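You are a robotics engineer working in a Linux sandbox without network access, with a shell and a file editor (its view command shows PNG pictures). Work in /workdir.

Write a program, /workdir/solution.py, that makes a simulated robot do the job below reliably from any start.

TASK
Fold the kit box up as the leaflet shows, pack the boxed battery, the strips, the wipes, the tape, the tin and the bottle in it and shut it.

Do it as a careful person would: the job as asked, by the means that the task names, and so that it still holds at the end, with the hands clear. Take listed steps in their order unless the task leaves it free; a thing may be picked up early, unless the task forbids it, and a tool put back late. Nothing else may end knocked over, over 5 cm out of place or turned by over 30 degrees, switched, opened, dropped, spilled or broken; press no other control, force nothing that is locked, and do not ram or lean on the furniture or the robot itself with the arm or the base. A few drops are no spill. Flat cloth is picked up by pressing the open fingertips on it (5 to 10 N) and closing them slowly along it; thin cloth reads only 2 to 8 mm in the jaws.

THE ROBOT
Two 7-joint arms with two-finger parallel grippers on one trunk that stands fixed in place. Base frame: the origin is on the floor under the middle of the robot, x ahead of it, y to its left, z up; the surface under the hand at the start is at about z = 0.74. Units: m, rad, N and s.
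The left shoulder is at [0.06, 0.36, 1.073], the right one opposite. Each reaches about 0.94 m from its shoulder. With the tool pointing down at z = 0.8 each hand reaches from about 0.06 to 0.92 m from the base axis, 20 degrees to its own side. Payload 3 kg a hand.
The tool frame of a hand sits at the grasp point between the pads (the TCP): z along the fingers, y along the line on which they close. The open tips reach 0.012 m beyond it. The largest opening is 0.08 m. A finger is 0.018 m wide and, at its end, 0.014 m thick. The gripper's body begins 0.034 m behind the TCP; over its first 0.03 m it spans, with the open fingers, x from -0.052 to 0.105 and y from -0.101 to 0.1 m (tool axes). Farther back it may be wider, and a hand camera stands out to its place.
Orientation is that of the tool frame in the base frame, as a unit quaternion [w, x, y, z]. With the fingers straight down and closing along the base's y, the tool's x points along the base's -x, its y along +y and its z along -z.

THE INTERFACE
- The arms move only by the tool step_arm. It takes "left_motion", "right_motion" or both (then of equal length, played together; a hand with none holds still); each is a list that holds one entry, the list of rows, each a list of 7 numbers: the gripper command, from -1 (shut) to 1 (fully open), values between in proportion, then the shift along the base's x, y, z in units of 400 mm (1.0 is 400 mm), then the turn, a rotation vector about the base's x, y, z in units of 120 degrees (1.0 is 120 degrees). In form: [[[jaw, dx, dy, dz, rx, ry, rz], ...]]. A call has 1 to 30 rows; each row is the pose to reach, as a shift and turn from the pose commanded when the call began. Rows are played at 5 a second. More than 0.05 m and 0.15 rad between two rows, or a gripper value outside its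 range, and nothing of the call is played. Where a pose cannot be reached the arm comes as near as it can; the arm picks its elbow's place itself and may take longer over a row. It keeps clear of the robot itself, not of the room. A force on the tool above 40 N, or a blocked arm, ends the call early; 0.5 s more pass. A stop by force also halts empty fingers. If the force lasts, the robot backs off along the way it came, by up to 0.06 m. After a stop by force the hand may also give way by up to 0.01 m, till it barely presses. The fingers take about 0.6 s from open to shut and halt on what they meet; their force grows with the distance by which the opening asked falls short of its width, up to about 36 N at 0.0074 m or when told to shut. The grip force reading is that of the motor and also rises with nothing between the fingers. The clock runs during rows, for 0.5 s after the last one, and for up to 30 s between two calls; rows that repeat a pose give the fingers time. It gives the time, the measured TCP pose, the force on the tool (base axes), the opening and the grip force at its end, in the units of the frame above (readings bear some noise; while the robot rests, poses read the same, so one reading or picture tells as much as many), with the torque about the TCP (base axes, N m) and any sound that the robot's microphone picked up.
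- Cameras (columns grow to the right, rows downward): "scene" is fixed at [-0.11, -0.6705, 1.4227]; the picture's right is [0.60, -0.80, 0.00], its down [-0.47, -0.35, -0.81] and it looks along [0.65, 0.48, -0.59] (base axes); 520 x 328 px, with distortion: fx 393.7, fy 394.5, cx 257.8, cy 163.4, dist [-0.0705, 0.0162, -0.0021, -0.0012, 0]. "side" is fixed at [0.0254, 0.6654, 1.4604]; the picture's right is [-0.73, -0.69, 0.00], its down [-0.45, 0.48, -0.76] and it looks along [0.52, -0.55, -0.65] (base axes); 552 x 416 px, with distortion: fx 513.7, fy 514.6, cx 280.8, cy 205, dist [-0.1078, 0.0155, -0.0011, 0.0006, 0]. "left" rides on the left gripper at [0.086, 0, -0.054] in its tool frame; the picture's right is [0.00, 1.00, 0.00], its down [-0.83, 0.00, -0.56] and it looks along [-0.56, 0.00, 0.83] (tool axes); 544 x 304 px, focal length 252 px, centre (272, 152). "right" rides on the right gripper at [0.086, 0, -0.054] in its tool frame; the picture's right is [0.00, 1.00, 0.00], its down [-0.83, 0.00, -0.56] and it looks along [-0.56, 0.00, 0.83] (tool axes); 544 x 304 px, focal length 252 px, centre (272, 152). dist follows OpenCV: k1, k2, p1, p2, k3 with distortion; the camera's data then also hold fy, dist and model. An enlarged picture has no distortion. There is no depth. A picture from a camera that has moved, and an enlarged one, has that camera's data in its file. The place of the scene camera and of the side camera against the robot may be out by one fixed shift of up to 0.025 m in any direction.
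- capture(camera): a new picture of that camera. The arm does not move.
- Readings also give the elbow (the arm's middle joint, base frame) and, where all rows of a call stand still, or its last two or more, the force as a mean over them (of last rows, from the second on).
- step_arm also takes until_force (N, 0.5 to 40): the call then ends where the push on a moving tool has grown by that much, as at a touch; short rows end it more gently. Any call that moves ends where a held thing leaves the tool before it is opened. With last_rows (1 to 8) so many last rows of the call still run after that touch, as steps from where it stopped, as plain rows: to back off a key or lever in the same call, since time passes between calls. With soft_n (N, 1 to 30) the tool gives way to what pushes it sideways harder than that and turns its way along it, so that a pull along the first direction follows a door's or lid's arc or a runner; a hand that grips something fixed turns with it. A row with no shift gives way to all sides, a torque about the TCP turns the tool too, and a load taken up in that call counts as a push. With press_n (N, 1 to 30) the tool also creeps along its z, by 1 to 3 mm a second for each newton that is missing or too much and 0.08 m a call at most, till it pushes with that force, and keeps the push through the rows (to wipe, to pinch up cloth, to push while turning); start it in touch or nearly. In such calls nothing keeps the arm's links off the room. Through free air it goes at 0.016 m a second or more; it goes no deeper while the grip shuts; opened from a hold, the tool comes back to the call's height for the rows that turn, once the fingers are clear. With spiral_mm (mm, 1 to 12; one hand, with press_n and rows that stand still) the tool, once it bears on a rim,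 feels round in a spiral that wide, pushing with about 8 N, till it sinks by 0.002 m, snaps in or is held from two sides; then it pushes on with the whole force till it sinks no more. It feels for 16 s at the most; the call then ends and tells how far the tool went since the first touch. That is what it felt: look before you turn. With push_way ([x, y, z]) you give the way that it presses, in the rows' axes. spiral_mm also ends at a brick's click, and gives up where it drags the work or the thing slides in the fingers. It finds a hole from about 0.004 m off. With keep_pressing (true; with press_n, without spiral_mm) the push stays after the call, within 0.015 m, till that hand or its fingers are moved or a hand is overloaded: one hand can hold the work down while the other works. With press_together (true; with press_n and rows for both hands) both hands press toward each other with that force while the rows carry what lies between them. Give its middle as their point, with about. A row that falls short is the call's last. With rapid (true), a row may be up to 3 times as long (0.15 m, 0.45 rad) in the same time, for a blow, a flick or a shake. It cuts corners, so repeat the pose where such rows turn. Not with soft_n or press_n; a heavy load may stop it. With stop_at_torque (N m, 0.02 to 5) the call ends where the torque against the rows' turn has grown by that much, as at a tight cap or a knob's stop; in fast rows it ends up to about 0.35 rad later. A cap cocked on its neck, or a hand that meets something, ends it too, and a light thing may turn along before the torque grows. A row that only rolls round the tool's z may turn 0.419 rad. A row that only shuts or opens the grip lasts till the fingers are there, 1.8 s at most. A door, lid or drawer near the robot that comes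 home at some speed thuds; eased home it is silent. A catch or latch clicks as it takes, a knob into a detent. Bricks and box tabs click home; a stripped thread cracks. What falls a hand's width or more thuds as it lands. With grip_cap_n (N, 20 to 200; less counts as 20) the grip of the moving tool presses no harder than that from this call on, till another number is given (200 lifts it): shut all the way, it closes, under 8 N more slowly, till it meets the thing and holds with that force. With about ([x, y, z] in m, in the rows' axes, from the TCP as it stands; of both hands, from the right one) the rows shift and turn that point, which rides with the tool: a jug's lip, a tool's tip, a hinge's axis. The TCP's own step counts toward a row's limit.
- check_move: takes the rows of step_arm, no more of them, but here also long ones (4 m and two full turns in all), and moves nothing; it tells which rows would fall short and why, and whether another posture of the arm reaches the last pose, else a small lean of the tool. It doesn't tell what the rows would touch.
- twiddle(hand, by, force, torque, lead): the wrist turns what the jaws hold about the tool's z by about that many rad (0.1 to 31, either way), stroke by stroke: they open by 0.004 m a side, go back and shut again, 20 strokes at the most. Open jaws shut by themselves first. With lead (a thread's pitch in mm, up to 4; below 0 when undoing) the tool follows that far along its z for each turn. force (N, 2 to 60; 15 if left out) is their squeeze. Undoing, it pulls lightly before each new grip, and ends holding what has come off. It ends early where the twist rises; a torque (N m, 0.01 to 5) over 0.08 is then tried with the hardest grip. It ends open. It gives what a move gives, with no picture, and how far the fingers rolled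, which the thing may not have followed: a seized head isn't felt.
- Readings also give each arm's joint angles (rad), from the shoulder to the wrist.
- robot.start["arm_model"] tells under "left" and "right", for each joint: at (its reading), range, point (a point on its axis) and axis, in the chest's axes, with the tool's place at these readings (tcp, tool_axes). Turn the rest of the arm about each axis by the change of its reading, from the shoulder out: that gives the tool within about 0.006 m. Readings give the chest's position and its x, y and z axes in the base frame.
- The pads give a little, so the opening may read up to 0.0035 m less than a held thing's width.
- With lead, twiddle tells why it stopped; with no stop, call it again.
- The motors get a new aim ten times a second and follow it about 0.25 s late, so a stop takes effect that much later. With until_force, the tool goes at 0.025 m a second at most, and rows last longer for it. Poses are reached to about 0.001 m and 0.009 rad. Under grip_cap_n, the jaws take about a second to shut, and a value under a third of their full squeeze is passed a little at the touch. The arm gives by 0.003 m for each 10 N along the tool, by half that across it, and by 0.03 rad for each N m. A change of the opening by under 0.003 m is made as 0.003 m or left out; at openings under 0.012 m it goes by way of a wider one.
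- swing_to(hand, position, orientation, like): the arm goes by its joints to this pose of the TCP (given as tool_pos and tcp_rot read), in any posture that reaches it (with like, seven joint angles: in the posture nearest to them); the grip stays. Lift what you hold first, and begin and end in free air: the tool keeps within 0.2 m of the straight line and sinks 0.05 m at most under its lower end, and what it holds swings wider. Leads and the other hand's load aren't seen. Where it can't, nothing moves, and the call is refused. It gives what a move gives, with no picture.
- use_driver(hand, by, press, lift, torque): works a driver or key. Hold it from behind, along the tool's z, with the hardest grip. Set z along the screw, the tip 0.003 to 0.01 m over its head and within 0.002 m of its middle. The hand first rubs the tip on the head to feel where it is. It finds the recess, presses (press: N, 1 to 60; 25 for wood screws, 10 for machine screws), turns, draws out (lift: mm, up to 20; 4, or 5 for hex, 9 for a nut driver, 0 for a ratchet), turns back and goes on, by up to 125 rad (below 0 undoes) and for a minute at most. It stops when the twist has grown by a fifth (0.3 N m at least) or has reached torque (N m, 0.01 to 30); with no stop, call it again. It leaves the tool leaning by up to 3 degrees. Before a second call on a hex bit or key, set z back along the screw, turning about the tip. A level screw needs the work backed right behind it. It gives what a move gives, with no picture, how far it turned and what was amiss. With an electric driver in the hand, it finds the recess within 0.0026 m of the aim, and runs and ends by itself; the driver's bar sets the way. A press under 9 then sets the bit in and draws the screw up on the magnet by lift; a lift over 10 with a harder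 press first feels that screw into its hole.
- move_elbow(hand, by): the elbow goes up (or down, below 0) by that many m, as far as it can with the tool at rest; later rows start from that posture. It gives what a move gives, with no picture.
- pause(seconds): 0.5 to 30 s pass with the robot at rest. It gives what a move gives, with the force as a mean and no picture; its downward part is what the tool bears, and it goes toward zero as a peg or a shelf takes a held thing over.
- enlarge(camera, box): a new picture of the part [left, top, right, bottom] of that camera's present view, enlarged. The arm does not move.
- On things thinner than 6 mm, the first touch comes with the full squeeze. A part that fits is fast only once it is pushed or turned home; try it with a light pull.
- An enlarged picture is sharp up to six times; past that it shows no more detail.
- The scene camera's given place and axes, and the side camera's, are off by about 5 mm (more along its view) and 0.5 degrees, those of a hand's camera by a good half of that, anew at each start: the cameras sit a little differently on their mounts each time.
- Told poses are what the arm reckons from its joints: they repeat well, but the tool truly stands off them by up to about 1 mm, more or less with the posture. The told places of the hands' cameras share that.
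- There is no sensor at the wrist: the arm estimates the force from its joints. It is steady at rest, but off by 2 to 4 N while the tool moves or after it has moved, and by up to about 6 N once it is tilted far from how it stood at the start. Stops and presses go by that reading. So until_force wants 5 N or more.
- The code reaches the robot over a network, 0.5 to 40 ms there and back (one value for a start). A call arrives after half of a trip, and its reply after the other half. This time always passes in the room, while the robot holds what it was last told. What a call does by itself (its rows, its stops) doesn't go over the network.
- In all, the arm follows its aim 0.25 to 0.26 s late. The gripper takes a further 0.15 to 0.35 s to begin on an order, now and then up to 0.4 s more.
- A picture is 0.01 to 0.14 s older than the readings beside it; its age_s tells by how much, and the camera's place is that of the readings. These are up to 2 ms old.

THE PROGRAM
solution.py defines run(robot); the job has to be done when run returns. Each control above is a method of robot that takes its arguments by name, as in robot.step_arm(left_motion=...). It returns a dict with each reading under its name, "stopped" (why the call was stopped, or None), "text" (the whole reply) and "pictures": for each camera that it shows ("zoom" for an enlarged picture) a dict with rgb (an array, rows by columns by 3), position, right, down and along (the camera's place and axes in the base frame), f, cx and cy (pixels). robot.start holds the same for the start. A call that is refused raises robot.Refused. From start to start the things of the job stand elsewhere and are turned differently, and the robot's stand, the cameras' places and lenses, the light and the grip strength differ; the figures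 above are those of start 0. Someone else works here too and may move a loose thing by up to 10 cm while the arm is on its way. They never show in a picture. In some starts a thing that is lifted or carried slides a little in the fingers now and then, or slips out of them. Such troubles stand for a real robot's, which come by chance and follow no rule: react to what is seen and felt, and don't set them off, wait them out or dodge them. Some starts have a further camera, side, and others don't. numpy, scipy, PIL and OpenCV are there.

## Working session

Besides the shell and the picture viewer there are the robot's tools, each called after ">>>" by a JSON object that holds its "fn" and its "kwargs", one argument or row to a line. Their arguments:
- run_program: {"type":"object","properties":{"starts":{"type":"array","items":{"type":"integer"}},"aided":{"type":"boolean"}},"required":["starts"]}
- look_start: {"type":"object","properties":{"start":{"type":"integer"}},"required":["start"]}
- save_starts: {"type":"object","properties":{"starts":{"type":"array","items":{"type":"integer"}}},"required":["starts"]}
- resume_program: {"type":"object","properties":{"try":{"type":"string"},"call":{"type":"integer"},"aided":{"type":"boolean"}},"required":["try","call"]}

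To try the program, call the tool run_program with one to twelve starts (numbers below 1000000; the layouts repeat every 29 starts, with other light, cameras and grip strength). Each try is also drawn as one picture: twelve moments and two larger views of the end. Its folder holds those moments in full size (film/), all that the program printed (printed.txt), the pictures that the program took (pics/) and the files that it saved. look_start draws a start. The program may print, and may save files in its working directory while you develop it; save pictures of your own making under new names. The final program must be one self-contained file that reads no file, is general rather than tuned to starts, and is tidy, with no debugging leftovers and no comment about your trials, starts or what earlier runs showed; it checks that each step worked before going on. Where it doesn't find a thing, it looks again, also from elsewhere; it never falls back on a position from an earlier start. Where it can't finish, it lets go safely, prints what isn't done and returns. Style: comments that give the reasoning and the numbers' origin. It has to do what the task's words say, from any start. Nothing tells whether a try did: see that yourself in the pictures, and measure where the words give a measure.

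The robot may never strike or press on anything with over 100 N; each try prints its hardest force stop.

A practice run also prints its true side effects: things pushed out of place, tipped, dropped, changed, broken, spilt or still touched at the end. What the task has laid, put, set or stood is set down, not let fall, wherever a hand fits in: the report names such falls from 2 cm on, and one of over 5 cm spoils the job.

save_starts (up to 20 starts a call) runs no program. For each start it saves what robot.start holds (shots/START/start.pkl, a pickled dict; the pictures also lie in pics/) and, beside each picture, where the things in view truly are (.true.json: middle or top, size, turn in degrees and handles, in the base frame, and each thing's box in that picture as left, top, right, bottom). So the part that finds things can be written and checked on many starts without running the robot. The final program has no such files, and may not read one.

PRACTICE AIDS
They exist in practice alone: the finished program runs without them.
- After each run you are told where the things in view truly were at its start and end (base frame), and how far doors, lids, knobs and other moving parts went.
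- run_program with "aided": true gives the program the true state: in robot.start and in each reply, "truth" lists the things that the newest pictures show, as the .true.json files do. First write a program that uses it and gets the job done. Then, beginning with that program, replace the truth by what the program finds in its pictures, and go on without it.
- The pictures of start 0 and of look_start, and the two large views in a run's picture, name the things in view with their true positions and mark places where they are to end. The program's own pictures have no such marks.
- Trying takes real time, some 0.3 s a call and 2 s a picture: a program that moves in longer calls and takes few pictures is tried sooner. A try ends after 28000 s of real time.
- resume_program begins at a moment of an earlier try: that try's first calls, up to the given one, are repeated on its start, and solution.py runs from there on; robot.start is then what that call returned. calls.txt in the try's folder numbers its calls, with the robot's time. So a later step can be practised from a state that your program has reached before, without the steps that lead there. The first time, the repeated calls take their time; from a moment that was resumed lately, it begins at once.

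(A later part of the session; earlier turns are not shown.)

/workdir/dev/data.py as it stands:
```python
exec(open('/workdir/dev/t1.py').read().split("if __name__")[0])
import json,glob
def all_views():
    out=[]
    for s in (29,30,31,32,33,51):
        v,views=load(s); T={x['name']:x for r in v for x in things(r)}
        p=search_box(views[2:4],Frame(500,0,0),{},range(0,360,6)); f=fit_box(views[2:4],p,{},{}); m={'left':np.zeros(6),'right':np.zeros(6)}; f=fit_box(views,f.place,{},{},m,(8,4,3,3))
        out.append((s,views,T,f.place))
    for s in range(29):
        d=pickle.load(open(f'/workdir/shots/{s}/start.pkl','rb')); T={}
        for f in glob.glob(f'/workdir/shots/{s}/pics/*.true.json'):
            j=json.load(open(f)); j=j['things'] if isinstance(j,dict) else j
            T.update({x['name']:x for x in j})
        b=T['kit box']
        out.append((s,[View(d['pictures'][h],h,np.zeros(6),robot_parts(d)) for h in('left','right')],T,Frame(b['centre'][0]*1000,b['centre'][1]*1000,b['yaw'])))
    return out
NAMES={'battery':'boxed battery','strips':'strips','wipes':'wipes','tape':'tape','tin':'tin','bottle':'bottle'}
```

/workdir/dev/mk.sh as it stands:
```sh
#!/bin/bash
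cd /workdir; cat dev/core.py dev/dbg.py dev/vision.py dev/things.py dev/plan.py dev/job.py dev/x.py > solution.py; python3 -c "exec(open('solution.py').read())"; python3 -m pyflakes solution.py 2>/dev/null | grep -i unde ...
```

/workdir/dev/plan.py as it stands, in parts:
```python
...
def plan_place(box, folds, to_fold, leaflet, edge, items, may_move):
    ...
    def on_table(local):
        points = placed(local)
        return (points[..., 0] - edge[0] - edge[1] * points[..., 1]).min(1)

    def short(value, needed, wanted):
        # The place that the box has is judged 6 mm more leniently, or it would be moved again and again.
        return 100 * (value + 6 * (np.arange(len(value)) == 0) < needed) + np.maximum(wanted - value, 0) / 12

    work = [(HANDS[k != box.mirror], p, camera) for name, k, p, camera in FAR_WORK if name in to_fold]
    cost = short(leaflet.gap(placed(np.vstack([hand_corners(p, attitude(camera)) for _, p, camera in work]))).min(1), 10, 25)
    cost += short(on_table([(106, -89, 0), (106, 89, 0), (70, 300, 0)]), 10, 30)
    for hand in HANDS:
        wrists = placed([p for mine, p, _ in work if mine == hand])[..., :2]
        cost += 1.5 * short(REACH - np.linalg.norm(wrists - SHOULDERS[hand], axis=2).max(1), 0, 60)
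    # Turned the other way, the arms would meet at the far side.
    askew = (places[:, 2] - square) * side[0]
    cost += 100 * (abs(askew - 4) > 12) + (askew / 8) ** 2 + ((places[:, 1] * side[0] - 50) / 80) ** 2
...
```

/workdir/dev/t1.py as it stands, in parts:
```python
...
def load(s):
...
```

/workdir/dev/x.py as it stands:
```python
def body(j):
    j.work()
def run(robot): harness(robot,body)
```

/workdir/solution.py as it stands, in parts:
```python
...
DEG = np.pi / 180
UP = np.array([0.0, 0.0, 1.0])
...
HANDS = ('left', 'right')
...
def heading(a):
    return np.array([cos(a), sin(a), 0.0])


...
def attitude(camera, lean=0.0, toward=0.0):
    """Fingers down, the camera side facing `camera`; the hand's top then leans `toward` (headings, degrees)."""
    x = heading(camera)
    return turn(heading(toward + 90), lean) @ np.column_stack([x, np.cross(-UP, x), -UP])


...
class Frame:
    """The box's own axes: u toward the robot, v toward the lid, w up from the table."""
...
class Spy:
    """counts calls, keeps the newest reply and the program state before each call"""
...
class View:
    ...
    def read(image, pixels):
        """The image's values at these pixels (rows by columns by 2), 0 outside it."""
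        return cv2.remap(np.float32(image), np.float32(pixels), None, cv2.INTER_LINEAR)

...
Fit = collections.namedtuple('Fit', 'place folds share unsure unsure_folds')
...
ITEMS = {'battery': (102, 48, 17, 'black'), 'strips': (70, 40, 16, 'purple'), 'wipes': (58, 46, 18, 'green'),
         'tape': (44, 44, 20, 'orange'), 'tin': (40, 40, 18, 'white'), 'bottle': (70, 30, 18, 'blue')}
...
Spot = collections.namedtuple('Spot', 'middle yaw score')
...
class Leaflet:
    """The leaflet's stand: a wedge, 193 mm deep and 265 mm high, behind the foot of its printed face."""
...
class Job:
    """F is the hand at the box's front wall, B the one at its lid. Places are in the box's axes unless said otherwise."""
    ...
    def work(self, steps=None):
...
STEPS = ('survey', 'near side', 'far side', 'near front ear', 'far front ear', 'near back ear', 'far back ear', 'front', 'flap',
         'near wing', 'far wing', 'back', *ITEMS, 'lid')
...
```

```bash
cd /workdir && python3 dev/t8.py | cut -c1-120
```

```text
0 v from [446. -32.] -158.0 to [420. -12.] 177.0 edge 280.0 [] 0.8 0.50s
1 v from [546.  26.] 169.0 to [508.  12.] 180.0 edge 380.0 [] 1.5 0.36s
2 v from [479. -77.] 162.0 to [420.  12.] 183.0 edge 280.0 [] 0.4 0.34s
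3 v from [602. 130.] 147.0 to [548. 108.] 180.0 edge 430.0 [] 2.0 0.33s
4 v from [655.  51.] 32.0 to [596. -60.] 0.0 edge 480.0 ['tape'] 14.5 0.33s
5 v from [491. -49.] 163.0 to [444. -36.] 180.0 edge 280.0 [] 1.2 0.35s
6 T from [384.  58.] -173.0 to [380.  48.] 180.0 edge 230.0 [] 0.0 0.42s
7 v from [634. -64.] 12.0 to [564. -72.] -3.0 edge 430.0 [] 3.6 0.33s
8 v from [549.  63.] 160.0 to [516.  48.] 180.0 edge 330.0 [] 0.0 0.33s
9 v from [557. -45.] 175.0 to [500.  12.] 180.0 edge 330.0 [] 0.2 0.32s
10 v from [471. -76.] -174.0 to [420. -24.] 180.0 edge 280.0 [] 0.9 0.33s
11 v from [483. 124.] 178.0 to [483. 124.] 178.0 edge 330.0 [] -3.1 0.32s
12 T from [507.  83.] 155.0 to [420.  48.] 180.0 edge 280.0 [] 0.0 0.32s
13 v from [539.  25.] -157.0 to [540.  96.] 180.0 edge 380.0 [] 0.3 0.32s
14 v from [490. -39.] -156.0 to [532.   0.] 186.0 edge 380.0 [] 4.0 0.32s
15 T from [500. -26.] 166.0 to [420. -12.] 183.0 edge 280.0 [] 0.8 0.34s
16 v from [593.  12.] 180.0 to [556.  84.] 180.0 edge 430.0 [] 2.6 0.33s
17 v from [572. -21.] -154.0 to [508.  36.] 183.0 edge 380.0 [] 1.2 0.32s
18 v from [449.  16.] 174.0 to [449.  16.] 174.0 edge 280.0 [] -3.3 0.34s
19 v from [551.  86.] -167.0 to [508.  48.] 180.0 edge 330.0 [] 0.0 0.35s
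20 v from [523.  17.] -171.0 to [516.  48.] 180.0 edge 380.0 [] 0.0 0.35s
21 v from [620.  -5.] -161.0 to [564. 120.] 189.0 edge 430.0 [] 5.6 0.37s
22 T from [550. 130.] 142.0 to [524. 132.] 174.0 edge 380.0 ['bottle'] 6.7 0.35s
23 v from [485.  23.] 159.0 to [468.  24.] 180.0 edge 280.0 [] 0.1 0.35s
24 v from [540. -55.] 178.0 to [516.  48.] 180.0 edge 380.0 ['wipes'] 5.0 0.43s
25 v from [512.   6.] -175.0 to [468.  24.] 183.0 edge 330.0 [] 0.5 0.35s
26 v from [502. -76.] -176.0 to [476.  48.] 180.0 edge 330.0 [] 0.0 0.35s
27 v from [453.  14.] -156.0 to [452.  24.] 183.0 edge 280.0 [] 0.2 0.37s
28 v from [551. -63.] 169.0 to [564. -24.] 192.0 edge 430.0 [] 11.6 0.36s
```

>>> {"fn": "run_program", "kwargs": {
  "starts": [58,61,62,80],
  "aided": true
}}

```text
start 58: the program ran to its end; ended at 22 s after 17 calls; force stops 0; side effects: none; picture: runs/055_start58/film.png
truly, at the start (base frame, m): kit box middle [0.446, -0.032, 0.741], turned -158.0 degrees; boxed battery middle [0.569, 0.376, 0.748], turned -137.0 degrees; kit box inside top [0.446, -0.034, 0.743], turned -158.0 degrees; strips middle [0.537, -0.457, 0.748], turned -13.0 degrees; wipes middle [0.529, 0.225, 0.749], turned -56.0 degrees; tape middle [0.355, -0.427, 0.75], turned -60.0 degrees; tin middle [0.647, 0.205, 0.749], turned 153.0 degrees; bottle middle [0.628, -0.455, 0.749], turned -126.0 degrees; kit box lid flap middle [0.569, -0.336, 0.741], turned to 0.0 degrees (shut 90.0, open 0.0); kit box lid middle [0.53, -0.239, 0.741], turned to 0.0 degrees (shut 90.0, open 0.0); kit box right lid wing middle [0.418, -0.288, 0.741], turned to 0.0 degrees (shut 90.0, open 0.0); kit box left lid wing middle [0.643, -0.196, 0.741], turned to 0.0 degrees (shut 90.0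, open 0.0); kit box back wall middle [0.489, -0.138, 0.741], turned to -0.0 degrees (shut 90.0, open 0.0); kit box left front ear middle [0.524, 0.124, 0.741], turned to -0.0 degrees (shut 90.0, open 0.0); kit box right back ear middle [0.367, -0.187, 0.741], turned to 0.0 degrees (shut 90.0, open 0.0); kit box left side middle [0.568, 0.017, 0.741], turned to 0.0 degrees (shut 90.0, open 0.0)
truly, at the end (base frame, m): kit box middle [0.446, -0.032, 0.741], turned -158.0 degrees; boxed battery middle [0.569, 0.376, 0.748], turned -137.0 degrees; kit box inside top [0.446, -0.034, 0.743], turned -158.0 degrees; strips middle [0.537, -0.457, 0.748], turned -13.0 degrees; wipes middle [0.529, 0.225, 0.749], turned -56.0 degrees; tape middle [0.355, -0.427, 0.75], turned -60.0 degrees; tin middle [0.647, 0.205, 0.749], turned 153.0 degrees; bottle middle [0.628, -0.455, 0.749], turned -126.0 degrees; kit box front wall middle [0.403, 0.074, 0.741], turned to -0.0 degrees (shut 90.0, open 0.0); kit box lid middle [0.53, -0.239, 0.741], turned to 0.0 degrees (shut 90.0, open 0.0); kit box wall top middle [0.392, 0.1, 0.741], turned to -0.0 degrees (shut 90.0, open 0.0); kit box inner wall middle [0.382, 0.126, 0.741], turned to -0.0 degrees (shut 90.0, open 0.0); kit box right lid wing middle [0.418, -0.288, 0.741], turned to 0.0 degrees (shut 90.0, open 0.0); kit box right front ear middle [0.281, 0.025, 0.741], turned to -0.0 degrees (shut 90.0, open 0.0); kit box lid flap middle [0.569, -0.336, 0.741], turned to 0.0 degrees (shut 90.0, open 0.0); kit box back wall middle [0.489, -0.138, 0.741], turned to -0.0 degrees (shut 90.0, open 0.0)
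truly, parts that move: kit box lid flap turns from 90 (shut) to 0 (open) degrees: 0 at the start, 0 to 0 on the way, 0 at the end; kit box lid turns from 90 (shut) to 0 (open) degrees: 0 at the start, 0 to 0 on the way, 0 at the end; kit box right lid wing turns from 90 (shut) to 0 (open) degrees: 0 at the start, 0 to 0 on the way, 0 at the end; kit box left lid wing turns from 90 (shut) to 0 (open) degrees: 0 at the start, 0 to 0 on the way, 0 at the end; kit box back wall turns from 90 (shut) to 0 (open) degrees: -0 at the start, -0 to -0 on the way, -0 at the end; kit box left front ear turns from 90 (shut) to 0 (open) degrees: -0 at the start, -0 to -0 on the way, -0 at the end; kit box right back ear turns from 90 (shut) to 0 (open) degrees: 0 at the start, 0 to 0 on the way, 0 at the end; kit box left side turns from 90 (shut) to 0 (open) degrees: 0 at the start, 0 to 0 on the way, 0 at the end

start 61: the program ran to its end; ended at 22 s after 17 calls; force stops 0; side effects: none; picture: runs/055_start61/film.png
truly, at the start (base frame, m): kit box middle [0.602, 0.13, 0.741], turned 147.0 degrees; boxed battery middle [0.601, 0.416, 0.748], turned -96.0 degrees; kit box inside top [0.601, 0.129, 0.743], turned 147.0 degrees; strips middle [0.735, -0.381, 0.748], turned 11.0 degrees; wipes middle [0.689, 0.503, 0.749], turned -4.0 degrees; tape middle [0.646, -0.268, 0.75], turned 79.0 degrees; tin middle [0.724, 0.371, 0.749], turned 97.0 degrees; bottle middle [0.787, -0.267, 0.749], turned -139.0 degrees; kit box left lid wing middle [0.582, -0.126, 0.741], turned to 0.0 degrees (shut 90.0, open 0.0); kit box lid flap middle [0.425, -0.146, 0.741], turned to 0.0 degrees (shut 90.0, open 0.0); kit box lid middle [0.482, -0.058, 0.741],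 turned to -0.0 degrees (shut 90.0, open 0.0); kit box right front ear middle [0.553, 0.298, 0.741], turned to -0.0 degrees (shut 90.0, open 0.0); kit box left back ear middle [0.651, -0.037, 0.741], turned to 0.0 degrees (shut 90.0, open 0.0); kit box right side middle [0.491, 0.201, 0.741], turned to 0.0 degrees (shut 90.0, open 0.0); kit box back wall middle [0.54, 0.034, 0.741], turned to -0.0 degrees (shut 90.0, open 0.0); kit box front wall middle [0.664, 0.226, 0.741], turned to -0.0 degrees (shut 90.0, open 0.0)
truly, at the end (base frame, m): kit box middle [0.602, 0.13, 0.741], turned 147.0 degrees; boxed battery middle [0.601, 0.416, 0.748], turned -96.0 degrees; kit box inside top [0.601, 0.129, 0.743], turned 147.0 degrees; strips middle [0.735, -0.381, 0.748], turned 11.0 degrees; wipes middle [0.689, 0.503, 0.749], turned -4.0 degrees; tape middle [0.646, -0.268, 0.75], turned 79.0 degrees; tin middle [0.724, 0.371, 0.749], turned 97.0 degrees; bottle middle [0.787, -0.267, 0.749], turned -139.0 degrees; kit box lid middle [0.482, -0.058, 0.741], turned to -0.0 degrees (shut 90.0, open 0.0); kit box front wall middle [0.664, 0.226, 0.741], turned to -0.0 degrees (shut 90.0, open 0.0); kit box wall top middle [0.679, 0.25, 0.741], turned to -0.0 degrees (shut 90.0, open 0.0); kit box inner wall middle [0.694, 0.274, 0.741], turned to -0.0 degrees (shut 90.0, open 0.0); kit box right lid wing middle [0.378, 0.005, 0.741], turned to 0.0 degrees (shut 90.0, open 0.0); kit box right front ear middle [0.553, 0.298, 0.741], turned to -0.0 degrees (shut 90.0, open 0.0); kit box lid flap middle [0.425, -0.146, 0.741], turned to 0.0 degrees (shut 90.0, open 0.0); kit box back wall middle [0.54, 0.034, 0.741], turned to -0.0 degrees (shut 90.0, open 0.0)
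truly, parts that move: kit box left lid wing turns from 90 (shut) to 0 (open) degrees: 0 at the start, 0 to 0 on the way, 0 at the end; kit box lid flap turns from 90 (shut) to 0 (open) degrees: 0 at the start, 0 to 0 on the way, 0 at the end; kit box lid turns from 90 (shut) to 0 (open) degrees: -0 at the start, -0 to -0 on the way, -0 at the end; kit box right front ear turns from 90 (shut) to 0 (open) degrees: -0 at the start, -0 to -0 on the way, -0 at the end; kit box left back ear turns from 90 (shut) to 0 (open) degrees: 0 at the start, 0 to 0 on the way, 0 at the end; kit box right side turns from 90 (shut) to 0 (open) degrees: 0 at the start, 0 to 0 on the way, 0 at the end; kit box back wall turns from 90 (shut) to 0 (open) degrees: -0 at the start, -0 to -0 on the way, -0 at the end; kit box front wall turns from 90 (shut) to 0 (open) degrees: -0 at the start, -0 to -0 on the way, -0 at the end

start 62: the program ran to its end; ended at 26 s after 18 calls; force stops 0; side effects: none; picture: runs/055_start62/film.png
truly, at the start (base frame, m): kit box middle [0.655, 0.051, 0.741], turned 31.0 degrees; boxed battery middle [0.612, 0.437, 0.748], turned -43.0 degrees; kit box inside top [0.654, 0.052, 0.743], turned 31.0 degrees; strips middle [0.799, -0.278, 0.748], turned -91.0 degrees; wipes middle [0.73, 0.357, 0.749], turned -114.0 degrees; tape middle [0.611, -0.301, 0.75], turned 176.0 degrees; tin middle [0.819, 0.348, 0.749], turned -170.0 degrees; bottle middle [0.569, -0.4, 0.749], turned 76.0 degrees; kit box left front ear middle [0.603, -0.116, 0.741], turned to -0.0 degrees (shut 90.0, open 0.0); kit box inner wall middle [0.744, -0.095, 0.741], turned to -0.0 degrees (shut 90.0, open 0.0); kit box wall top middle [0.729,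 -0.071, 0.741], turned to -0.0 degrees (shut 90.0, open 0.0); kit box front wall middle [0.715, -0.047, 0.741], turned to -0.0 degrees (shut 90.0, open 0.0); kit box left side middle [0.543, -0.018, 0.741], turned to 0.0 degrees (shut 90.0, open 0.0); kit box right front ear middle [0.827, 0.021, 0.741], turned to -0.0 degrees (shut 90.0, open 0.0); kit box left back ear middle [0.483, 0.079, 0.741], turned to 0.0 degrees (shut 90.0, open 0.0); kit box back wall middle [0.595, 0.148, 0.741], turned to -0.0 degrees (shut 90.0, open 0.0)
truly, at the end (base frame, m): kit box middle [0.655, 0.051, 0.741], turned 31.0 degrees; boxed battery middle [0.612, 0.437, 0.748], turned -43.0 degrees; kit box inside top [0.654, 0.052, 0.743], turned 31.0 degrees; strips middle [0.799, -0.278, 0.748], turned -91.0 degrees; wipes middle [0.73, 0.357, 0.749], turned -114.0 degrees; tape middle [0.611, -0.301, 0.75], turned 176.0 degrees; tin middle [0.819, 0.348, 0.749], turned -170.0 degrees; bottle middle [0.569, -0.4, 0.749], turned 76.0 degrees; kit box front wall middle [0.715, -0.047, 0.741], turned to -0.0 degrees (shut 90.0, open 0.0); kit box lid middle [0.538, 0.241, 0.741], turned to -0.0 degrees (shut 90.0, open 0.0); kit box wall top middle [0.729, -0.071, 0.741], turned to -0.0 degrees (shut 90.0, open 0.0); kit box inner wall middle [0.744, -0.095, 0.741], turned to -0.0 degrees (shut 90.0, open 0.0); kit box left lid wing middle [0.433, 0.18, 0.741], turned to 0.0 degrees (shut 90.0, open 0.0); kit box left front ear middle [0.603, -0.116, 0.741], turned to -0.0 degrees (shut 90.0, open 0.0); kit box lid flap middle [0.484, 0.33, 0.741], turned to 0.0 degrees (shut 90.0, open 0.0); kit box back wall middle [0.595, 0.148, 0.741], turned to -0.0 degrees (shut 90.0, open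 0.0)
truly, parts that move: kit box left front ear turns from 90 (shut) to 0 (open) degrees: -0 at the start, -0 to -0 on the way, -0 at the end; kit box inner wall turns from 90 (shut) to 0 (open) degrees: -0 at the start, -0 to -0 on the way, -0 at the end; kit box wall top turns from 90 (shut) to 0 (open) degrees: -0 at the start, -0 to -0 on the way, -0 at the end; kit box front wall turns from 90 (shut) to 0 (open) degrees: -0 at the start, -0 to -0 on the way, -0 at the end; kit box left side turns from 90 (shut) to 0 (open) degrees: 0 at the start, 0 to 0 on the way, 0 at the end; kit box right front ear turns from 90 (shut) to 0 (open) degrees: -0 at the start, -0 to -0 on the way, -0 at the end; kit box left back ear turns from 90 (shut) to 0 (open) degrees: 0 at the start, 0 to 0 on the way, 0 at the end; kit box back wall turns from 90 (shut) to 0 (open) degrees: -0 at the start, -0 to -0 on the way, -0 at the end

start 80: the program ran to its end; ended at 22 s after 17 calls; force stops 0; side effects: none; picture: runs/055_start80/film.png
truly, at the start (base frame, m): kit box middle [0.55, 0.13, 0.741], turned 142.0 degrees; boxed battery middle [0.643, 0.358, 0.748], turned -24.0 degrees; kit box inside top [0.549, 0.129, 0.743], turned 142.0 degrees; strips middle [0.551, -0.254, 0.748], turned -170.0 degrees; wipes middle [0.849, 0.234, 0.749], turned 141.0 degrees; tape middle [0.504, -0.382, 0.75], turned -46.0 degrees; tin middle [0.811, 0.398, 0.749], turned 88.0 degrees; bottle middle [0.473, -0.239, 0.749], turned -91.0 degrees; kit box left lid wing middle [0.506, -0.123, 0.741], turned to 0.0 degrees (shut 90.0, open 0.0); kit box right front ear middle [0.516, 0.302, 0.741], turned to 0.0 degrees (shut 90.0, open 0.0); kit box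 left back ear middle [0.584, -0.04, 0.741], turned to 0.0 degrees (shut 90.0, open 0.0); kit box right side middle [0.446, 0.211, 0.741], turned to 0.0 degrees (shut 90.0, open 0.0); kit box front wall middle [0.62, 0.221, 0.741], turned to -0.0 degrees (shut 90.0, open 0.0); kit box lid flap middle [0.348, -0.128, 0.741], turned to 0.0 degrees (shut 90.0, open 0.0); kit box wall top middle [0.637, 0.243, 0.741], turned to -0.0 degrees (shut 90.0, open 0.0); kit box lid middle [0.413, -0.046, 0.741], turned to 0.0 degrees (shut 90.0, open 0.0)
truly, at the end (base frame, m): kit box middle [0.55, 0.13, 0.741], turned 142.0 degrees; boxed battery middle [0.643, 0.358, 0.748], turned -24.0 degrees; kit box inside top [0.549, 0.129, 0.743], turned 142.0 degrees; strips middle [0.551, -0.254, 0.748], turned -170.0 degrees; wipes middle [0.849, 0.234, 0.749], turned 141.0 degrees; tape middle [0.504, -0.382, 0.75], turned -46.0 degrees; tin middle [0.811, 0.398, 0.749], turned 88.0 degrees; bottle middle [0.473, -0.239, 0.749], turned -91.0 degrees; kit box lid middle [0.413, -0.046, 0.741], turned to 0.0 degrees (shut 90.0, open 0.0); kit box front wall middle [0.62, 0.221, 0.741], turned to -0.0 degrees (shut 90.0, open 0.0); kit box wall top middle [0.637, 0.243, 0.741], turned to -0.0 degrees (shut 90.0, open 0.0); kit box inner wall middle [0.654, 0.265, 0.741], turned to -0.0 degrees (shut 90.0, open 0.0); kit box right lid wing middle [0.315, 0.026, 0.741], turned to 0.0 degrees (shut 90.0, open 0.0); kit box right front ear middle [0.516, 0.302, 0.741], turned to 0.0 degrees (shut 90.0, open 0.0); kit box lid flap middle [0.348, -0.128, 0.741], turned to 0.0 degrees (shut 90.0, open 0.0); kit box back wall middle [0.479, 0.04, 0.741], turned to -0.0 degrees (shut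 90.0, open 0.0)
truly, parts that move: kit box left lid wing turns from 90 (shut) to 0 (open) degrees: 0 at the start, 0 to 0 on the way, 0 at the end; kit box right front ear turns from 90 (shut) to 0 (open) degrees: 0 at the start, 0 to 0 on the way, 0 at the end; kit box left back ear turns from 90 (shut) to 0 (open) degrees: 0 at the start, 0 to 0 on the way, 0 at the end; kit box right side turns from 90 (shut) to 0 (open) degrees: 0 at the start, 0 to 0 on the way, 0 at the end; kit box front wall turns from 90 (shut) to 0 (open) degrees: -0 at the start, -0 to -0 on the way, -0 at the end; kit box lid flap turns from 90 (shut) to 0 (open) degrees: 0 at the start, 0 to 0 on the way, 0 at the end; kit box wall top turns from 90 (shut) to 0 (open) degrees: -0 at the start, -0 to -0 on the way, -0 at the end; kit box lid turns from 90 (shut) to 0 (open) degrees: 0 at the start, 0 to 0 on the way, 0 at the end
```

```bash
cd /workdir && tail -3 runs/055_start80/log.txt; sed -i 's/HANDS\[k != box.mirror\]/HANDS[int(k != box.mirror)]/' dev/plan.py
cat > dev/mock.py <<'E'
"""offline smoke test: kinematic robot, faked vision"""
import sys,os
os.chdir('/workdir/tmp')
src=open('/workdir/solution.py').read(); exec(compile(src,'solution.py','exec'))
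LAY=pickle.load(open('/workdir/tmp/lay.pkl','rb'))
class Mock:
    class Refused(Exception): pass
    def __init__(s):
        s.P={'left':[np.array([651.,215,1034]),attitude(180),80.],'right':[np.array([489.,-343,1034]),attitude(180),80.]}; s.t=0; s.start=s.r(); s.worst=0
    def r(s,text=''):
        o=dict(clock=s.t,stopped=None,text=text,pictures={'left':0,'right':0})
        for h,(p,R,g) in s.P.items():
            q=Rotation.from_matrix(R).as_quat(); o.update({h+'_tool_pos':list(p/1000),h+'_tcp_rot':[q[3],*q[:3]],h+'_opening':g/1000,h+'_wrist_force':[0,0,25*(p[2]<762)],h+'_ft_torque':[0,0,0]})
        return o
    def step_arm(s,**k):
        for h in HANDS:
            if h+'_motion' not in k: continue
            rows=np.array(k[h+'_motion'][0]); assert 1<=len(rows)<=30 and abs(rows).max()<=1,rows
            p0,R0,_=s.P[h]; pp,RR=p0,R0
            for row in rows:
                p,R=p0+row[1:4]*400,Rotation.from_rotvec(row[4:]*120*DEG).as_matrix()@R0
                if np.linalg.norm(p-pp)>50 or Rotation.from_matrix(R@RR.T).magnitude()>0.15+0.269*(abs(R[:,2]@RR[:,2])>0.99999): raise AssertionError(('row too long',np.linalg.norm(p-pp),Rotation.from_matrix(R@RR.T).magnitude()))
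                pp,RR=p,R
                if 'until_force' in k and k['until_force']==7 and False: break
            g=(row[0]+1)*40
            if g<1 and 'grip_cap_n' in k:
                near=[n for n,sp in J.items.items() if np.linalg.norm(sp.middle-p)<25]
                g=ITEMS[near[0]][1] if near else 2.6
            elif g<1 and s.P[h][2]>1 and J.held.get(h) or g<1 and 2<s.P[h][2]<3: g=s.P[h][2]
            s.P[h]=[p+UP*(2.9 if k.get('until_force')==7 else 0),R,g]; n=len(rows)
        s.t+=0.5+0.2*n
        return s.r('heard: click, click')
    def pause(s,seconds): s.t+=seconds; return s.r()
    def capture(s,camera): return s.r()
Job.view=lambda s,h:None
def fit_box(views,place,folds,slack,*a,**k): return Fit(place,dict(folds),1 if 0 not in [folds.get(n,1) for n in slack if slack[n]>5] else .9,0.3,{})
def seen(*a): pass
def item_seen(*a): pass
def find_clutter(*a): return np.empty((0,3))
def find_item(view,name,level,near=None,*a,**k): return [Spot(np.array(near),J.items[name].yaw,0.9)]
def log(*a):
    t=' '.join(map(str,a))
    if '!!!!' in t or 'Traceback' in t or '-v' in sys.argv and t[0]!='#': print(t)
for s in [int(a) for a in sys.argv[1:] if a[0]!='-']:
    o,yaw,c,a,edge,items=LAY[s]; f=c-heading(a)[:2]*96.5
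    search_box=lambda *a:Frame(*o[:2],yaw)
    find_table_edge=lambda *_:edge
    find_leaflet=lambda *_:Leaflet(f-heading(a+90)[:2]*224,f+heading(a+90)[:2]*224,740)
    agree=lambda views,name,*_:J.items.get(name) or Spot(*items.get(name,(np.array([600.,450,749]),0,1)))
    R=Mock(); spy=Spy(R); J=Job(spy); t0=time.time()
    J.work(); print(s,'done',len(J.done),'of',len(STEPS),'t=%.0f'%R.t,'calls',spy.n,'cpu %.0f'%(time.time()-t0))
E
dev/mk.sh; python3 dev/mock.py 0 4 22 2>&1 | tail -20
```

```text
             ~~~~~^^^^^^^^^^^^^^^^^
TypeError: tuple indices must be integers or slices, not numpy.bool

23:13:45
solution.py:754: RuntimeWarning: overflow encountered in multiply
  self.map = cv2.distanceTransform(free, cv2.DIST_L2, 5) * 2
0 done 19 of 19 t=670 calls 315 cpu 5
4 done 19 of 19 t=691 calls 327 cpu 5
!!!! UPSET the strips is not between the fingers ['step', 'pack', 'put_aside', 'pick']
!!!! UPSET the strips is not between the fingers ['step', 'pack', 'put_aside', 'pick']
!!!! UPSET the strips is not between the fingers ['step', 'pack', 'put_aside', 'pick']
!!!! UPSET the strips is not between the fingers ['step', 'pack', 'put_aside', 'pick']
22 done 13 of 19 t=590 calls 280 cpu 6
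```

```bash
cd /workdir && sed -i 's/self.map = cv2.distanceTransform(free, cv2.DIST_L2, 5) \* 2/self.map = np.minimum(cv2.distanceTransform(free, cv2.DIST_L2, 5), 500) * 2/' dev/plan.py && sed -i "s/g=ITEMS\[near\[0\]\]\[1\] if near else 2.6/g=ITEMS[near[0]][int(abs(wrap(bearing(R[:,0])-J.items[near[0]].yaw,180))<45)] if near else 2.6/" dev/mock.py && dev/mk.sh && python3 dev/mock.py 22 24 7 2>&1 | tail
```

```text
23:14:10
22 done 19 of 19 t=733 calls 350 cpu 6
!!!! UPSET there is no room to take the battery ['step', 'make_room', 'put_aside', 'pick']
!!!! UPSET there is no room to take the battery ['step', 'make_room', 'put_aside', 'pick']
!!!! UPSET there is no room to take the battery ['step', 'make_room', 'put_aside', 'pick']
!!!! UPSET there is no room to take the battery ['step', 'make_room', 'put_aside', 'pick']
24 done 11 of 19 t=473 calls 224 cpu 6
7 done 19 of 19 t=685 calls 327 cpu 5
```

>>> {"fn": "run_program", "kwargs": {
  "starts": [58,61,62,80],
  "aided": true
}}

```text
start 58: the program ran to its end; ended at 477 s after 287 calls; force stops 2, the hardest at 40 N; side effects: none; picture: runs/056_start58/film.png
truly, at the start (base frame, m): kit box middle [0.446, -0.032, 0.741], turned -158.0 degrees; boxed battery middle [0.569, 0.376, 0.748], turned -137.0 degrees; kit box inside top [0.446, -0.034, 0.743], turned -158.0 degrees; strips middle [0.537, -0.457, 0.748], turned -13.0 degrees; wipes middle [0.529, 0.225, 0.749], turned -56.0 degrees; tape middle [0.355, -0.427, 0.75], turned -60.0 degrees; tin middle [0.647, 0.205, 0.749], turned 153.0 degrees; bottle middle [0.628, -0.455, 0.749], turned -126.0 degrees; kit box lid flap middle [0.569, -0.336, 0.741], turned to 0.0 degrees (shut 90.0, open 0.0); kit box lid middle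 [0.53, -0.239, 0.741], turned to 0.0 degrees (shut 90.0, open 0.0); kit box right lid wing middle [0.418, -0.288, 0.741], turned to 0.0 degrees (shut 90.0, open 0.0); kit box left lid wing middle [0.643, -0.196, 0.741], turned to 0.0 degrees (shut 90.0, open 0.0); kit box back wall middle [0.489, -0.138, 0.741], turned to -0.0 degrees (shut 90.0, open 0.0); kit box left front ear middle [0.524, 0.124, 0.741], turned to -0.0 degrees (shut 90.0, open 0.0); kit box right back ear middle [0.367, -0.187, 0.741], turned to 0.0 degrees (shut 90.0, open 0.0); kit box left side middle [0.568, 0.017, 0.741], turned to 0.0 degrees (shut 90.0, open 0.0)
truly, at the end (base frame, m): kit box middle [0.418, 0.002, 0.742], turned -176.0 degrees; boxed battery middle [0.569, 0.376, 0.748], turned -137.0 degrees; kit box inside top [0.418, 0.001, 0.743], turned -176.0 degrees; strips middle [0.537, -0.457, 0.748], turned -13.0 degrees; wipes middle [0.529, 0.225, 0.749], turned -56.0 degrees; tape middle [0.355, -0.427, 0.75], turned -60.0 degrees; tin middle [0.647, 0.205, 0.749], turned 153.0 degrees; bottle middle [0.628, -0.455, 0.749], turned -126.0 degrees; kit box lid middle [0.433, -0.221, 0.741], turned to 0.0 degrees (shut 90.0, open 0.0); kit box inner wall middle [0.407, 0.167, 0.765], turned to 1.1 degrees (shut 90.0, open 0.0); kit box wall top middle [0.408, 0.144, 0.75], turned to 24.5 degrees (shut 90.0, open 0.0); kit box back wall middle [0.426, -0.112, 0.742], turned to -0.0 degrees (shut 90.0, open 0.0); kit box lid flap middle [0.441, -0.325, 0.742], turned to 0.1 degrees (shut 90.0, open 0.0); kit box front wall middle [0.41, 0.116, 0.745], turned to 7.2 degrees (shut 90.0, open 0.0); kit box right lid wing middle [0.312, -0.232, 0.742], turned to 0.1 degrees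 (shut 90.0, open 0.0); kit box left lid wing middle [0.555, -0.215, 0.742], turned to 0.1 degrees (shut 90.0, open 0.0)
truly, parts that move: kit box lid flap turns from 90 (shut) to 0 (open) degrees: 0 at the start, 0 to 0.1 on the way, 0.1 at the end; kit box lid turns from 90 (shut) to 0 (open) degrees: 0 at the start, -0.2 to 0.7 on the way, 0 at the end; kit box right lid wing turns from 90 (shut) to 0 (open) degrees: 0 at the start, 0 to 0.1 on the way, 0.1 at the end; kit box left lid wing turns from 90 (shut) to 0 (open) degrees: 0 at the start, 0 to 0.2 on the way, 0.1 at the end; kit box back wall turns from 90 (shut) to 0 (open) degrees: -0 at the start, -0.9 to 0.4 on the way, -0 at the end; kit box left front ear turns from 90 (shut) to 0 (open) degrees: -0 at the start, -0.4 to 150.5 on the way, 88.5 at the end; kit box right back ear turns from 90 (shut) to 0 (open) degrees: 0 at the start, -0.5 to 152.3 on the way, 89.5 at the end; kit box left side turns from 90 (shut) to 0 (open) degrees: 0 at the start, 0 to 134.4 on the way, 78.7 at the end

start 61: the program ran to its end; ended at 411 s after 241 calls; force stops 1, the hardest at 40 N; side effects: none; picture: runs/056_start61/film.png
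truly, at the start (base frame, m): kit box middle [0.602, 0.13, 0.741], turned 147.0 degrees; boxed battery middle [0.601, 0.416, 0.748], turned -96.0 degrees; kit box inside top [0.601, 0.129, 0.743], turned 147.0 degrees; strips middle [0.735, -0.381, 0.748], turned 11.0 degrees; wipes middle [0.689, 0.503, 0.749], turned -4.0 degrees; tape middle [0.646, -0.268, 0.75], turned 79.0 degrees; tin middle [0.724, 0.371, 0.749], turned 97.0 degrees; bottle middle [0.787, -0.267, 0.749], turned -139.0 degrees; kit box left lid wing middle [0.582, -0.126, 0.741], turned to 0.0 degrees (shut 90.0, open 0.0); kit box lid flap middle [0.425, -0.146, 0.741], turned to 0.0 degrees (shut 90.0, open 0.0); kit box lid middle [0.482, -0.058, 0.741], turned to -0.0 degrees (shut 90.0, open 0.0); kit box right front ear middle [0.553, 0.298, 0.741], turned to -0.0 degrees (shut 90.0, open 0.0); kit box left back ear middle [0.651, -0.037, 0.741], turned to 0.0 degrees (shut 90.0, open 0.0); kit box right side middle [0.491, 0.201, 0.741], turned to 0.0 degrees (shut 90.0, open 0.0); kit box back wall middle [0.54, 0.034, 0.741], turned to -0.0 degrees (shut 90.0, open 0.0); kit box front wall middle [0.664, 0.226, 0.741], turned to -0.0 degrees (shut 90.0, open 0.0)
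truly, at the end (base frame, m): kit box middle [0.556, 0.113, 0.741], turned 179.0 degrees; boxed battery middle [0.601, 0.416, 0.748], turned -96.0 degrees; kit box inside top [0.556, 0.111, 0.743], turned 179.0 degrees; strips middle [0.735, -0.381, 0.748], turned 11.0 degrees; wipes middle [0.689, 0.503, 0.749], turned -4.0 degrees; tape middle [0.646, -0.268, 0.75], turned 79.0 degrees; tin middle [0.724, 0.371, 0.749], turned 97.0 degrees; bottle middle [0.787, -0.267, 0.749], turned -139.0 degrees; kit box inner wall middle [0.559, 0.278, 0.763], turned to 1.1 degrees (shut 90.0, open 0.0); kit box wall top middle [0.559, 0.254, 0.748], turned to 26.2 degrees (shut 90.0, open 0.0); kit box front wall middle [0.558, 0.227, 0.744], turned to 5.5 degrees (shut 90.0, open 0.0); kit box right back ear middle [0.47, 0.028, 0.771], turned to 88.4 degrees (shut 90.0, open 0.0); kit box left back ear middle [0.639, 0.025, 0.772], turned to 88.7 degrees (shut 90.0, open 0.0); kit box right side middle [0.445, 0.115, 0.766], turned to 78.8 degrees (shut 90.0, open 0.0); kit box left side middle [0.668, 0.11, 0.766], turned to 77.4 degrees (shut 90.0, open 0.0); kit box back wall middle [0.554, -0.002, 0.742], turned to 0.0 degrees (shut 90.0, open 0.0)
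truly, parts that move: kit box left lid wing turns from 90 (shut) to 0 (open) degrees: 0 at the start, 0 to 0.3 on the way, 0.3 at the end; kit box lid flap turns from 90 (shut) to 0 (open) degrees: 0 at the start, 0 to 0.1 on the way, 0.1 at the end; kit box lid turns from 90 (shut) to 0 (open) degrees: -0 at the start, -0.3 to 0.2 on the way, -0 at the end; kit box right front ear turns from 90 (shut) to 0 (open) degrees: -0 at the start, -0.8 to 152 on the way, 89.2 at the end; kit box left back ear turns from 90 (shut) to 0 (open) degrees: 0 at the start, -0.7 to 151 on the way, 88.7 at the end; kit box right side turns from 90 (shut) to 0 (open) degrees: 0 at the start, 0 to 134.6 on the way, 78.8 at the end; kit box back wall turns from 90 (shut) to 0 (open) degrees: -0 at the start, -0.2 to 0.4 on the way, 0 at the end; kit box front wall turns from 90 (shut) to 0 (open) degrees: -0 at the start, -1.6 to 21.8 on the way, 5.5 at the end

start 62: the program ran to its end; ended at 518 s after 308 calls; force stops 3, the hardest at 40 N; side effects: none; picture: runs/056_start62/film.png
truly, at the start (base frame, m): kit box middle [0.655, 0.051, 0.741], turned 31.0 degrees; boxed battery middle [0.612, 0.437, 0.748], turned -43.0 degrees; kit box inside top [0.654, 0.052, 0.743], turned 31.0 degrees; strips middle [0.799, -0.278, 0.748], turned -91.0 degrees; wipes middle [0.73, 0.357, 0.749], turned -114.0 degrees; tape middle [0.611, -0.301, 0.75], turned 176.0 degrees; tin middle [0.819, 0.348, 0.749], turned -170.0 degrees; bottle middle [0.569, -0.4, 0.749], turned 76.0 degrees; kit box left front ear middle [0.603, -0.116, 0.741], turned to -0.0 degrees (shut 90.0, open 0.0); kit box inner wall middle [0.744, -0.095, 0.741], turned to -0.0 degrees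 (shut 90.0, open 0.0); kit box wall top middle [0.729, -0.071, 0.741], turned to -0.0 degrees (shut 90.0, open 0.0); kit box front wall middle [0.715, -0.047, 0.741], turned to -0.0 degrees (shut 90.0, open 0.0); kit box left side middle [0.543, -0.018, 0.741], turned to 0.0 degrees (shut 90.0, open 0.0); kit box right front ear middle [0.827, 0.021, 0.741], turned to -0.0 degrees (shut 90.0, open 0.0); kit box left back ear middle [0.483, 0.079, 0.741], turned to 0.0 degrees (shut 90.0, open 0.0); kit box back wall middle [0.595, 0.148, 0.741], turned to -0.0 degrees (shut 90.0, open 0.0)
truly, at the end (base frame, m): kit box middle [0.606, -0.073, 0.742], turned -4.0 degrees; boxed battery middle [0.612, 0.437, 0.748], turned -43.0 degrees; kit box inside top [0.606, -0.072, 0.743], turned -4.0 degrees; strips middle [0.799, -0.278, 0.748], turned -91.0 degrees; wipes middle [0.73, 0.357, 0.749], turned -114.0 degrees; tape middle [0.643, -0.32, 0.75], turned 176.0 degrees; tin middle [0.819, 0.348, 0.749], turned -170.0 degrees; bottle middle [0.569, -0.4, 0.749], turned 76.0 degrees; kit box lid middle [0.622, 0.149, 0.741], turned to 0.0 degrees (shut 90.0, open 0.0); kit box inner wall middle [0.593, -0.238, 0.765], turned to 1.0 degrees (shut 90.0, open 0.0); kit box wall top middle [0.595, -0.215, 0.75], turned to 22.3 degrees (shut 90.0, open 0.0); kit box back wall middle [0.614, 0.041, 0.742], turned to -0.0 degrees (shut 90.0, open 0.0); kit box lid flap middle [0.63, 0.254, 0.742], turned to 0.1 degrees (shut 90.0, open 0.0); kit box front wall middle [0.597, -0.187, 0.745], turned to 8.0 degrees (shut 90.0, open 0.0); kit box left lid wing middle [0.502, 0.162, 0.742], turned to 0.1 degrees (shut 90.0, open 0.0); kit box right lid wing middle [0.744,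 0.144, 0.742], turned to 0.2 degrees (shut 90.0, open 0.0)
truly, parts that move: kit box left front ear turns from 90 (shut) to 0 (open) degrees: -0 at the start, -0.8 to 147.9 on the way, 87.1 at the end; kit box inner wall turns from 90 (shut) to 0 (open) degrees: -0 at the start, -4.8 to 14.5 on the way, 1 at the end; kit box wall top turns from 90 (shut) to 0 (open) degrees: -0 at the start, -0.3 to 45.6 on the way, 22.3 at the end; kit box front wall turns from 90 (shut) to 0 (open) degrees: -0 at the start, -0.7 to 29.3 on the way, 8 at the end; kit box left side turns from 90 (shut) to 0 (open) degrees: 0 at the start, 0 to 134.6 on the way, 78.8 at the end; kit box right front ear turns from 90 (shut) to 0 (open) degrees: -0 at the start, -0.4 to 146.6 on the way, 86.6 at the end; kit box left back ear turns from 90 (shut) to 0 (open) degrees: 0 at the start, -0.8 to 146.9 on the way, 86.6 at the end; kit box back wall turns from 90 (shut) to 0 (open) degrees: -0 at the start, -0.4 to 0.3 on the way, -0 at the end

start 80: the program ran to its end; ended at 186 s after 124 calls; force stops 2, the hardest at 40 N; side effects: none; picture: runs/056_start80/film.png
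truly, at the start (base frame, m): kit box middle [0.55, 0.13, 0.741], turned 142.0 degrees; boxed battery middle [0.643, 0.358, 0.748], turned -24.0 degrees; kit box inside top [0.549, 0.129, 0.743], turned 142.0 degrees; strips middle [0.551, -0.254, 0.748], turned -170.0 degrees; wipes middle [0.849, 0.234, 0.749], turned 141.0 degrees; tape middle [0.504, -0.382, 0.75], turned -46.0 degrees; tin middle [0.811, 0.398, 0.749], turned 88.0 degrees; bottle middle [0.473, -0.239, 0.749], turned -91.0 degrees; kit box left lid wing middle [0.506, -0.123, 0.741], turned to 0.0 degrees (shut 90.0, open 0.0); kit box right front ear middle [0.516, 0.302, 0.741], turned to 0.0 degrees (shut 90.0, open 0.0); kit box left back ear middle [0.584, -0.04, 0.741], turned to 0.0 degrees (shut 90.0, open 0.0); kit box right side middle [0.446, 0.211, 0.741], turned to 0.0 degrees (shut 90.0, open 0.0); kit box front wall middle [0.62, 0.221, 0.741], turned to -0.0 degrees (shut 90.0, open 0.0); kit box lid flap middle [0.348, -0.128, 0.741], turned to 0.0 degrees (shut 90.0, open 0.0); kit box wall top middle [0.637, 0.243, 0.741], turned to -0.0 degrees (shut 90.0, open 0.0); kit box lid middle [0.413, -0.046, 0.741], turned to 0.0 degrees (shut 90.0, open 0.0)
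truly, at the end (base frame, m): kit box middle [0.524, 0.133, 0.741], turned 174.0 degrees; boxed battery middle [0.643, 0.358, 0.748], turned -24.0 degrees; kit box inside top [0.523, 0.131, 0.743], turned 174.0 degrees; wipes middle [0.849, 0.234, 0.749], turned 141.0 degrees; tin middle [0.811, 0.398, 0.749], turned 88.0 degrees; bottle middle [0.455, -0.3, 0.749], turned 180.0 degrees; kit box right side middle [0.413, 0.145, 0.766], turned to 78.5 degrees (shut 90.0, open 0.0); kit box right back ear middle [0.4, 0.032, 0.766], turned to -1.0 degrees (shut 90.0, open 0.0); kit box back wall middle [0.511, 0.019, 0.741], turned to 0.0 degrees (shut 90.0, open 0.0); kit box left side middle [0.655, 0.119, 0.742], turned to 1.1 degrees (shut 90.0, open 0.0); kit box left back ear middle [0.642, 0.006, 0.742], turned to 0.2 degrees (shut 90.0, open 0.0); kit box right front ear middle [0.424, 0.259, 0.766], turned to -1.0 degrees (shut 90.0, open 0.0); kit box front wall middle [0.536, 0.247, 0.742], turned to 0.1 degrees (shut 90.0, open 0.0); kit box lid middle [0.5, -0.089, 0.741], turned to -0.0 degrees (shut 90.0, open 0.0); kit box left front ear middle [0.667, 0.233, 0.742], turned to 0.1 degrees (shut 90.0, open 0.0); kit box wall top middle [0.539, 0.275, 0.742], turned to -0.0 degrees (shut 90.0, open 0.0)
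truly, parts that move: kit box left lid wing turns from 90 (shut) to 0 (open) degrees: 0 at the start, 0 to 0.6 on the way, 0.6 at the end; kit box right front ear turns from 90 (shut) to 0 (open) degrees: 0 at the start, -1.1 to 0 on the way, -1 at the end; kit box left back ear turns from 90 (shut) to 0 (open) degrees: 0 at the start, 0 to 0.3 on the way, 0.2 at the end; kit box right side turns from 90 (shut) to 0 (open) degrees: 0 at the start, 0 to 134.8 on the way, 78.5 at the end; kit box front wall turns from 90 (shut) to 0 (open) degrees: -0 at the start, -0 to 1 on the way, 0.1 at the end; kit box lid flap turns from 90 (shut) to 0 (open) degrees: 0 at the start, 0 to 0 on the way, 0 at the end; kit box wall top turns from 90 (shut) to 0 (open) degrees: -0 at the start, -0 to -0 on the way, -0 at the end; kit box lid turns from 90 (shut) to 0 (open) degrees: 0 at the start, -0.6 to 0 on the way, -0 at the end
```

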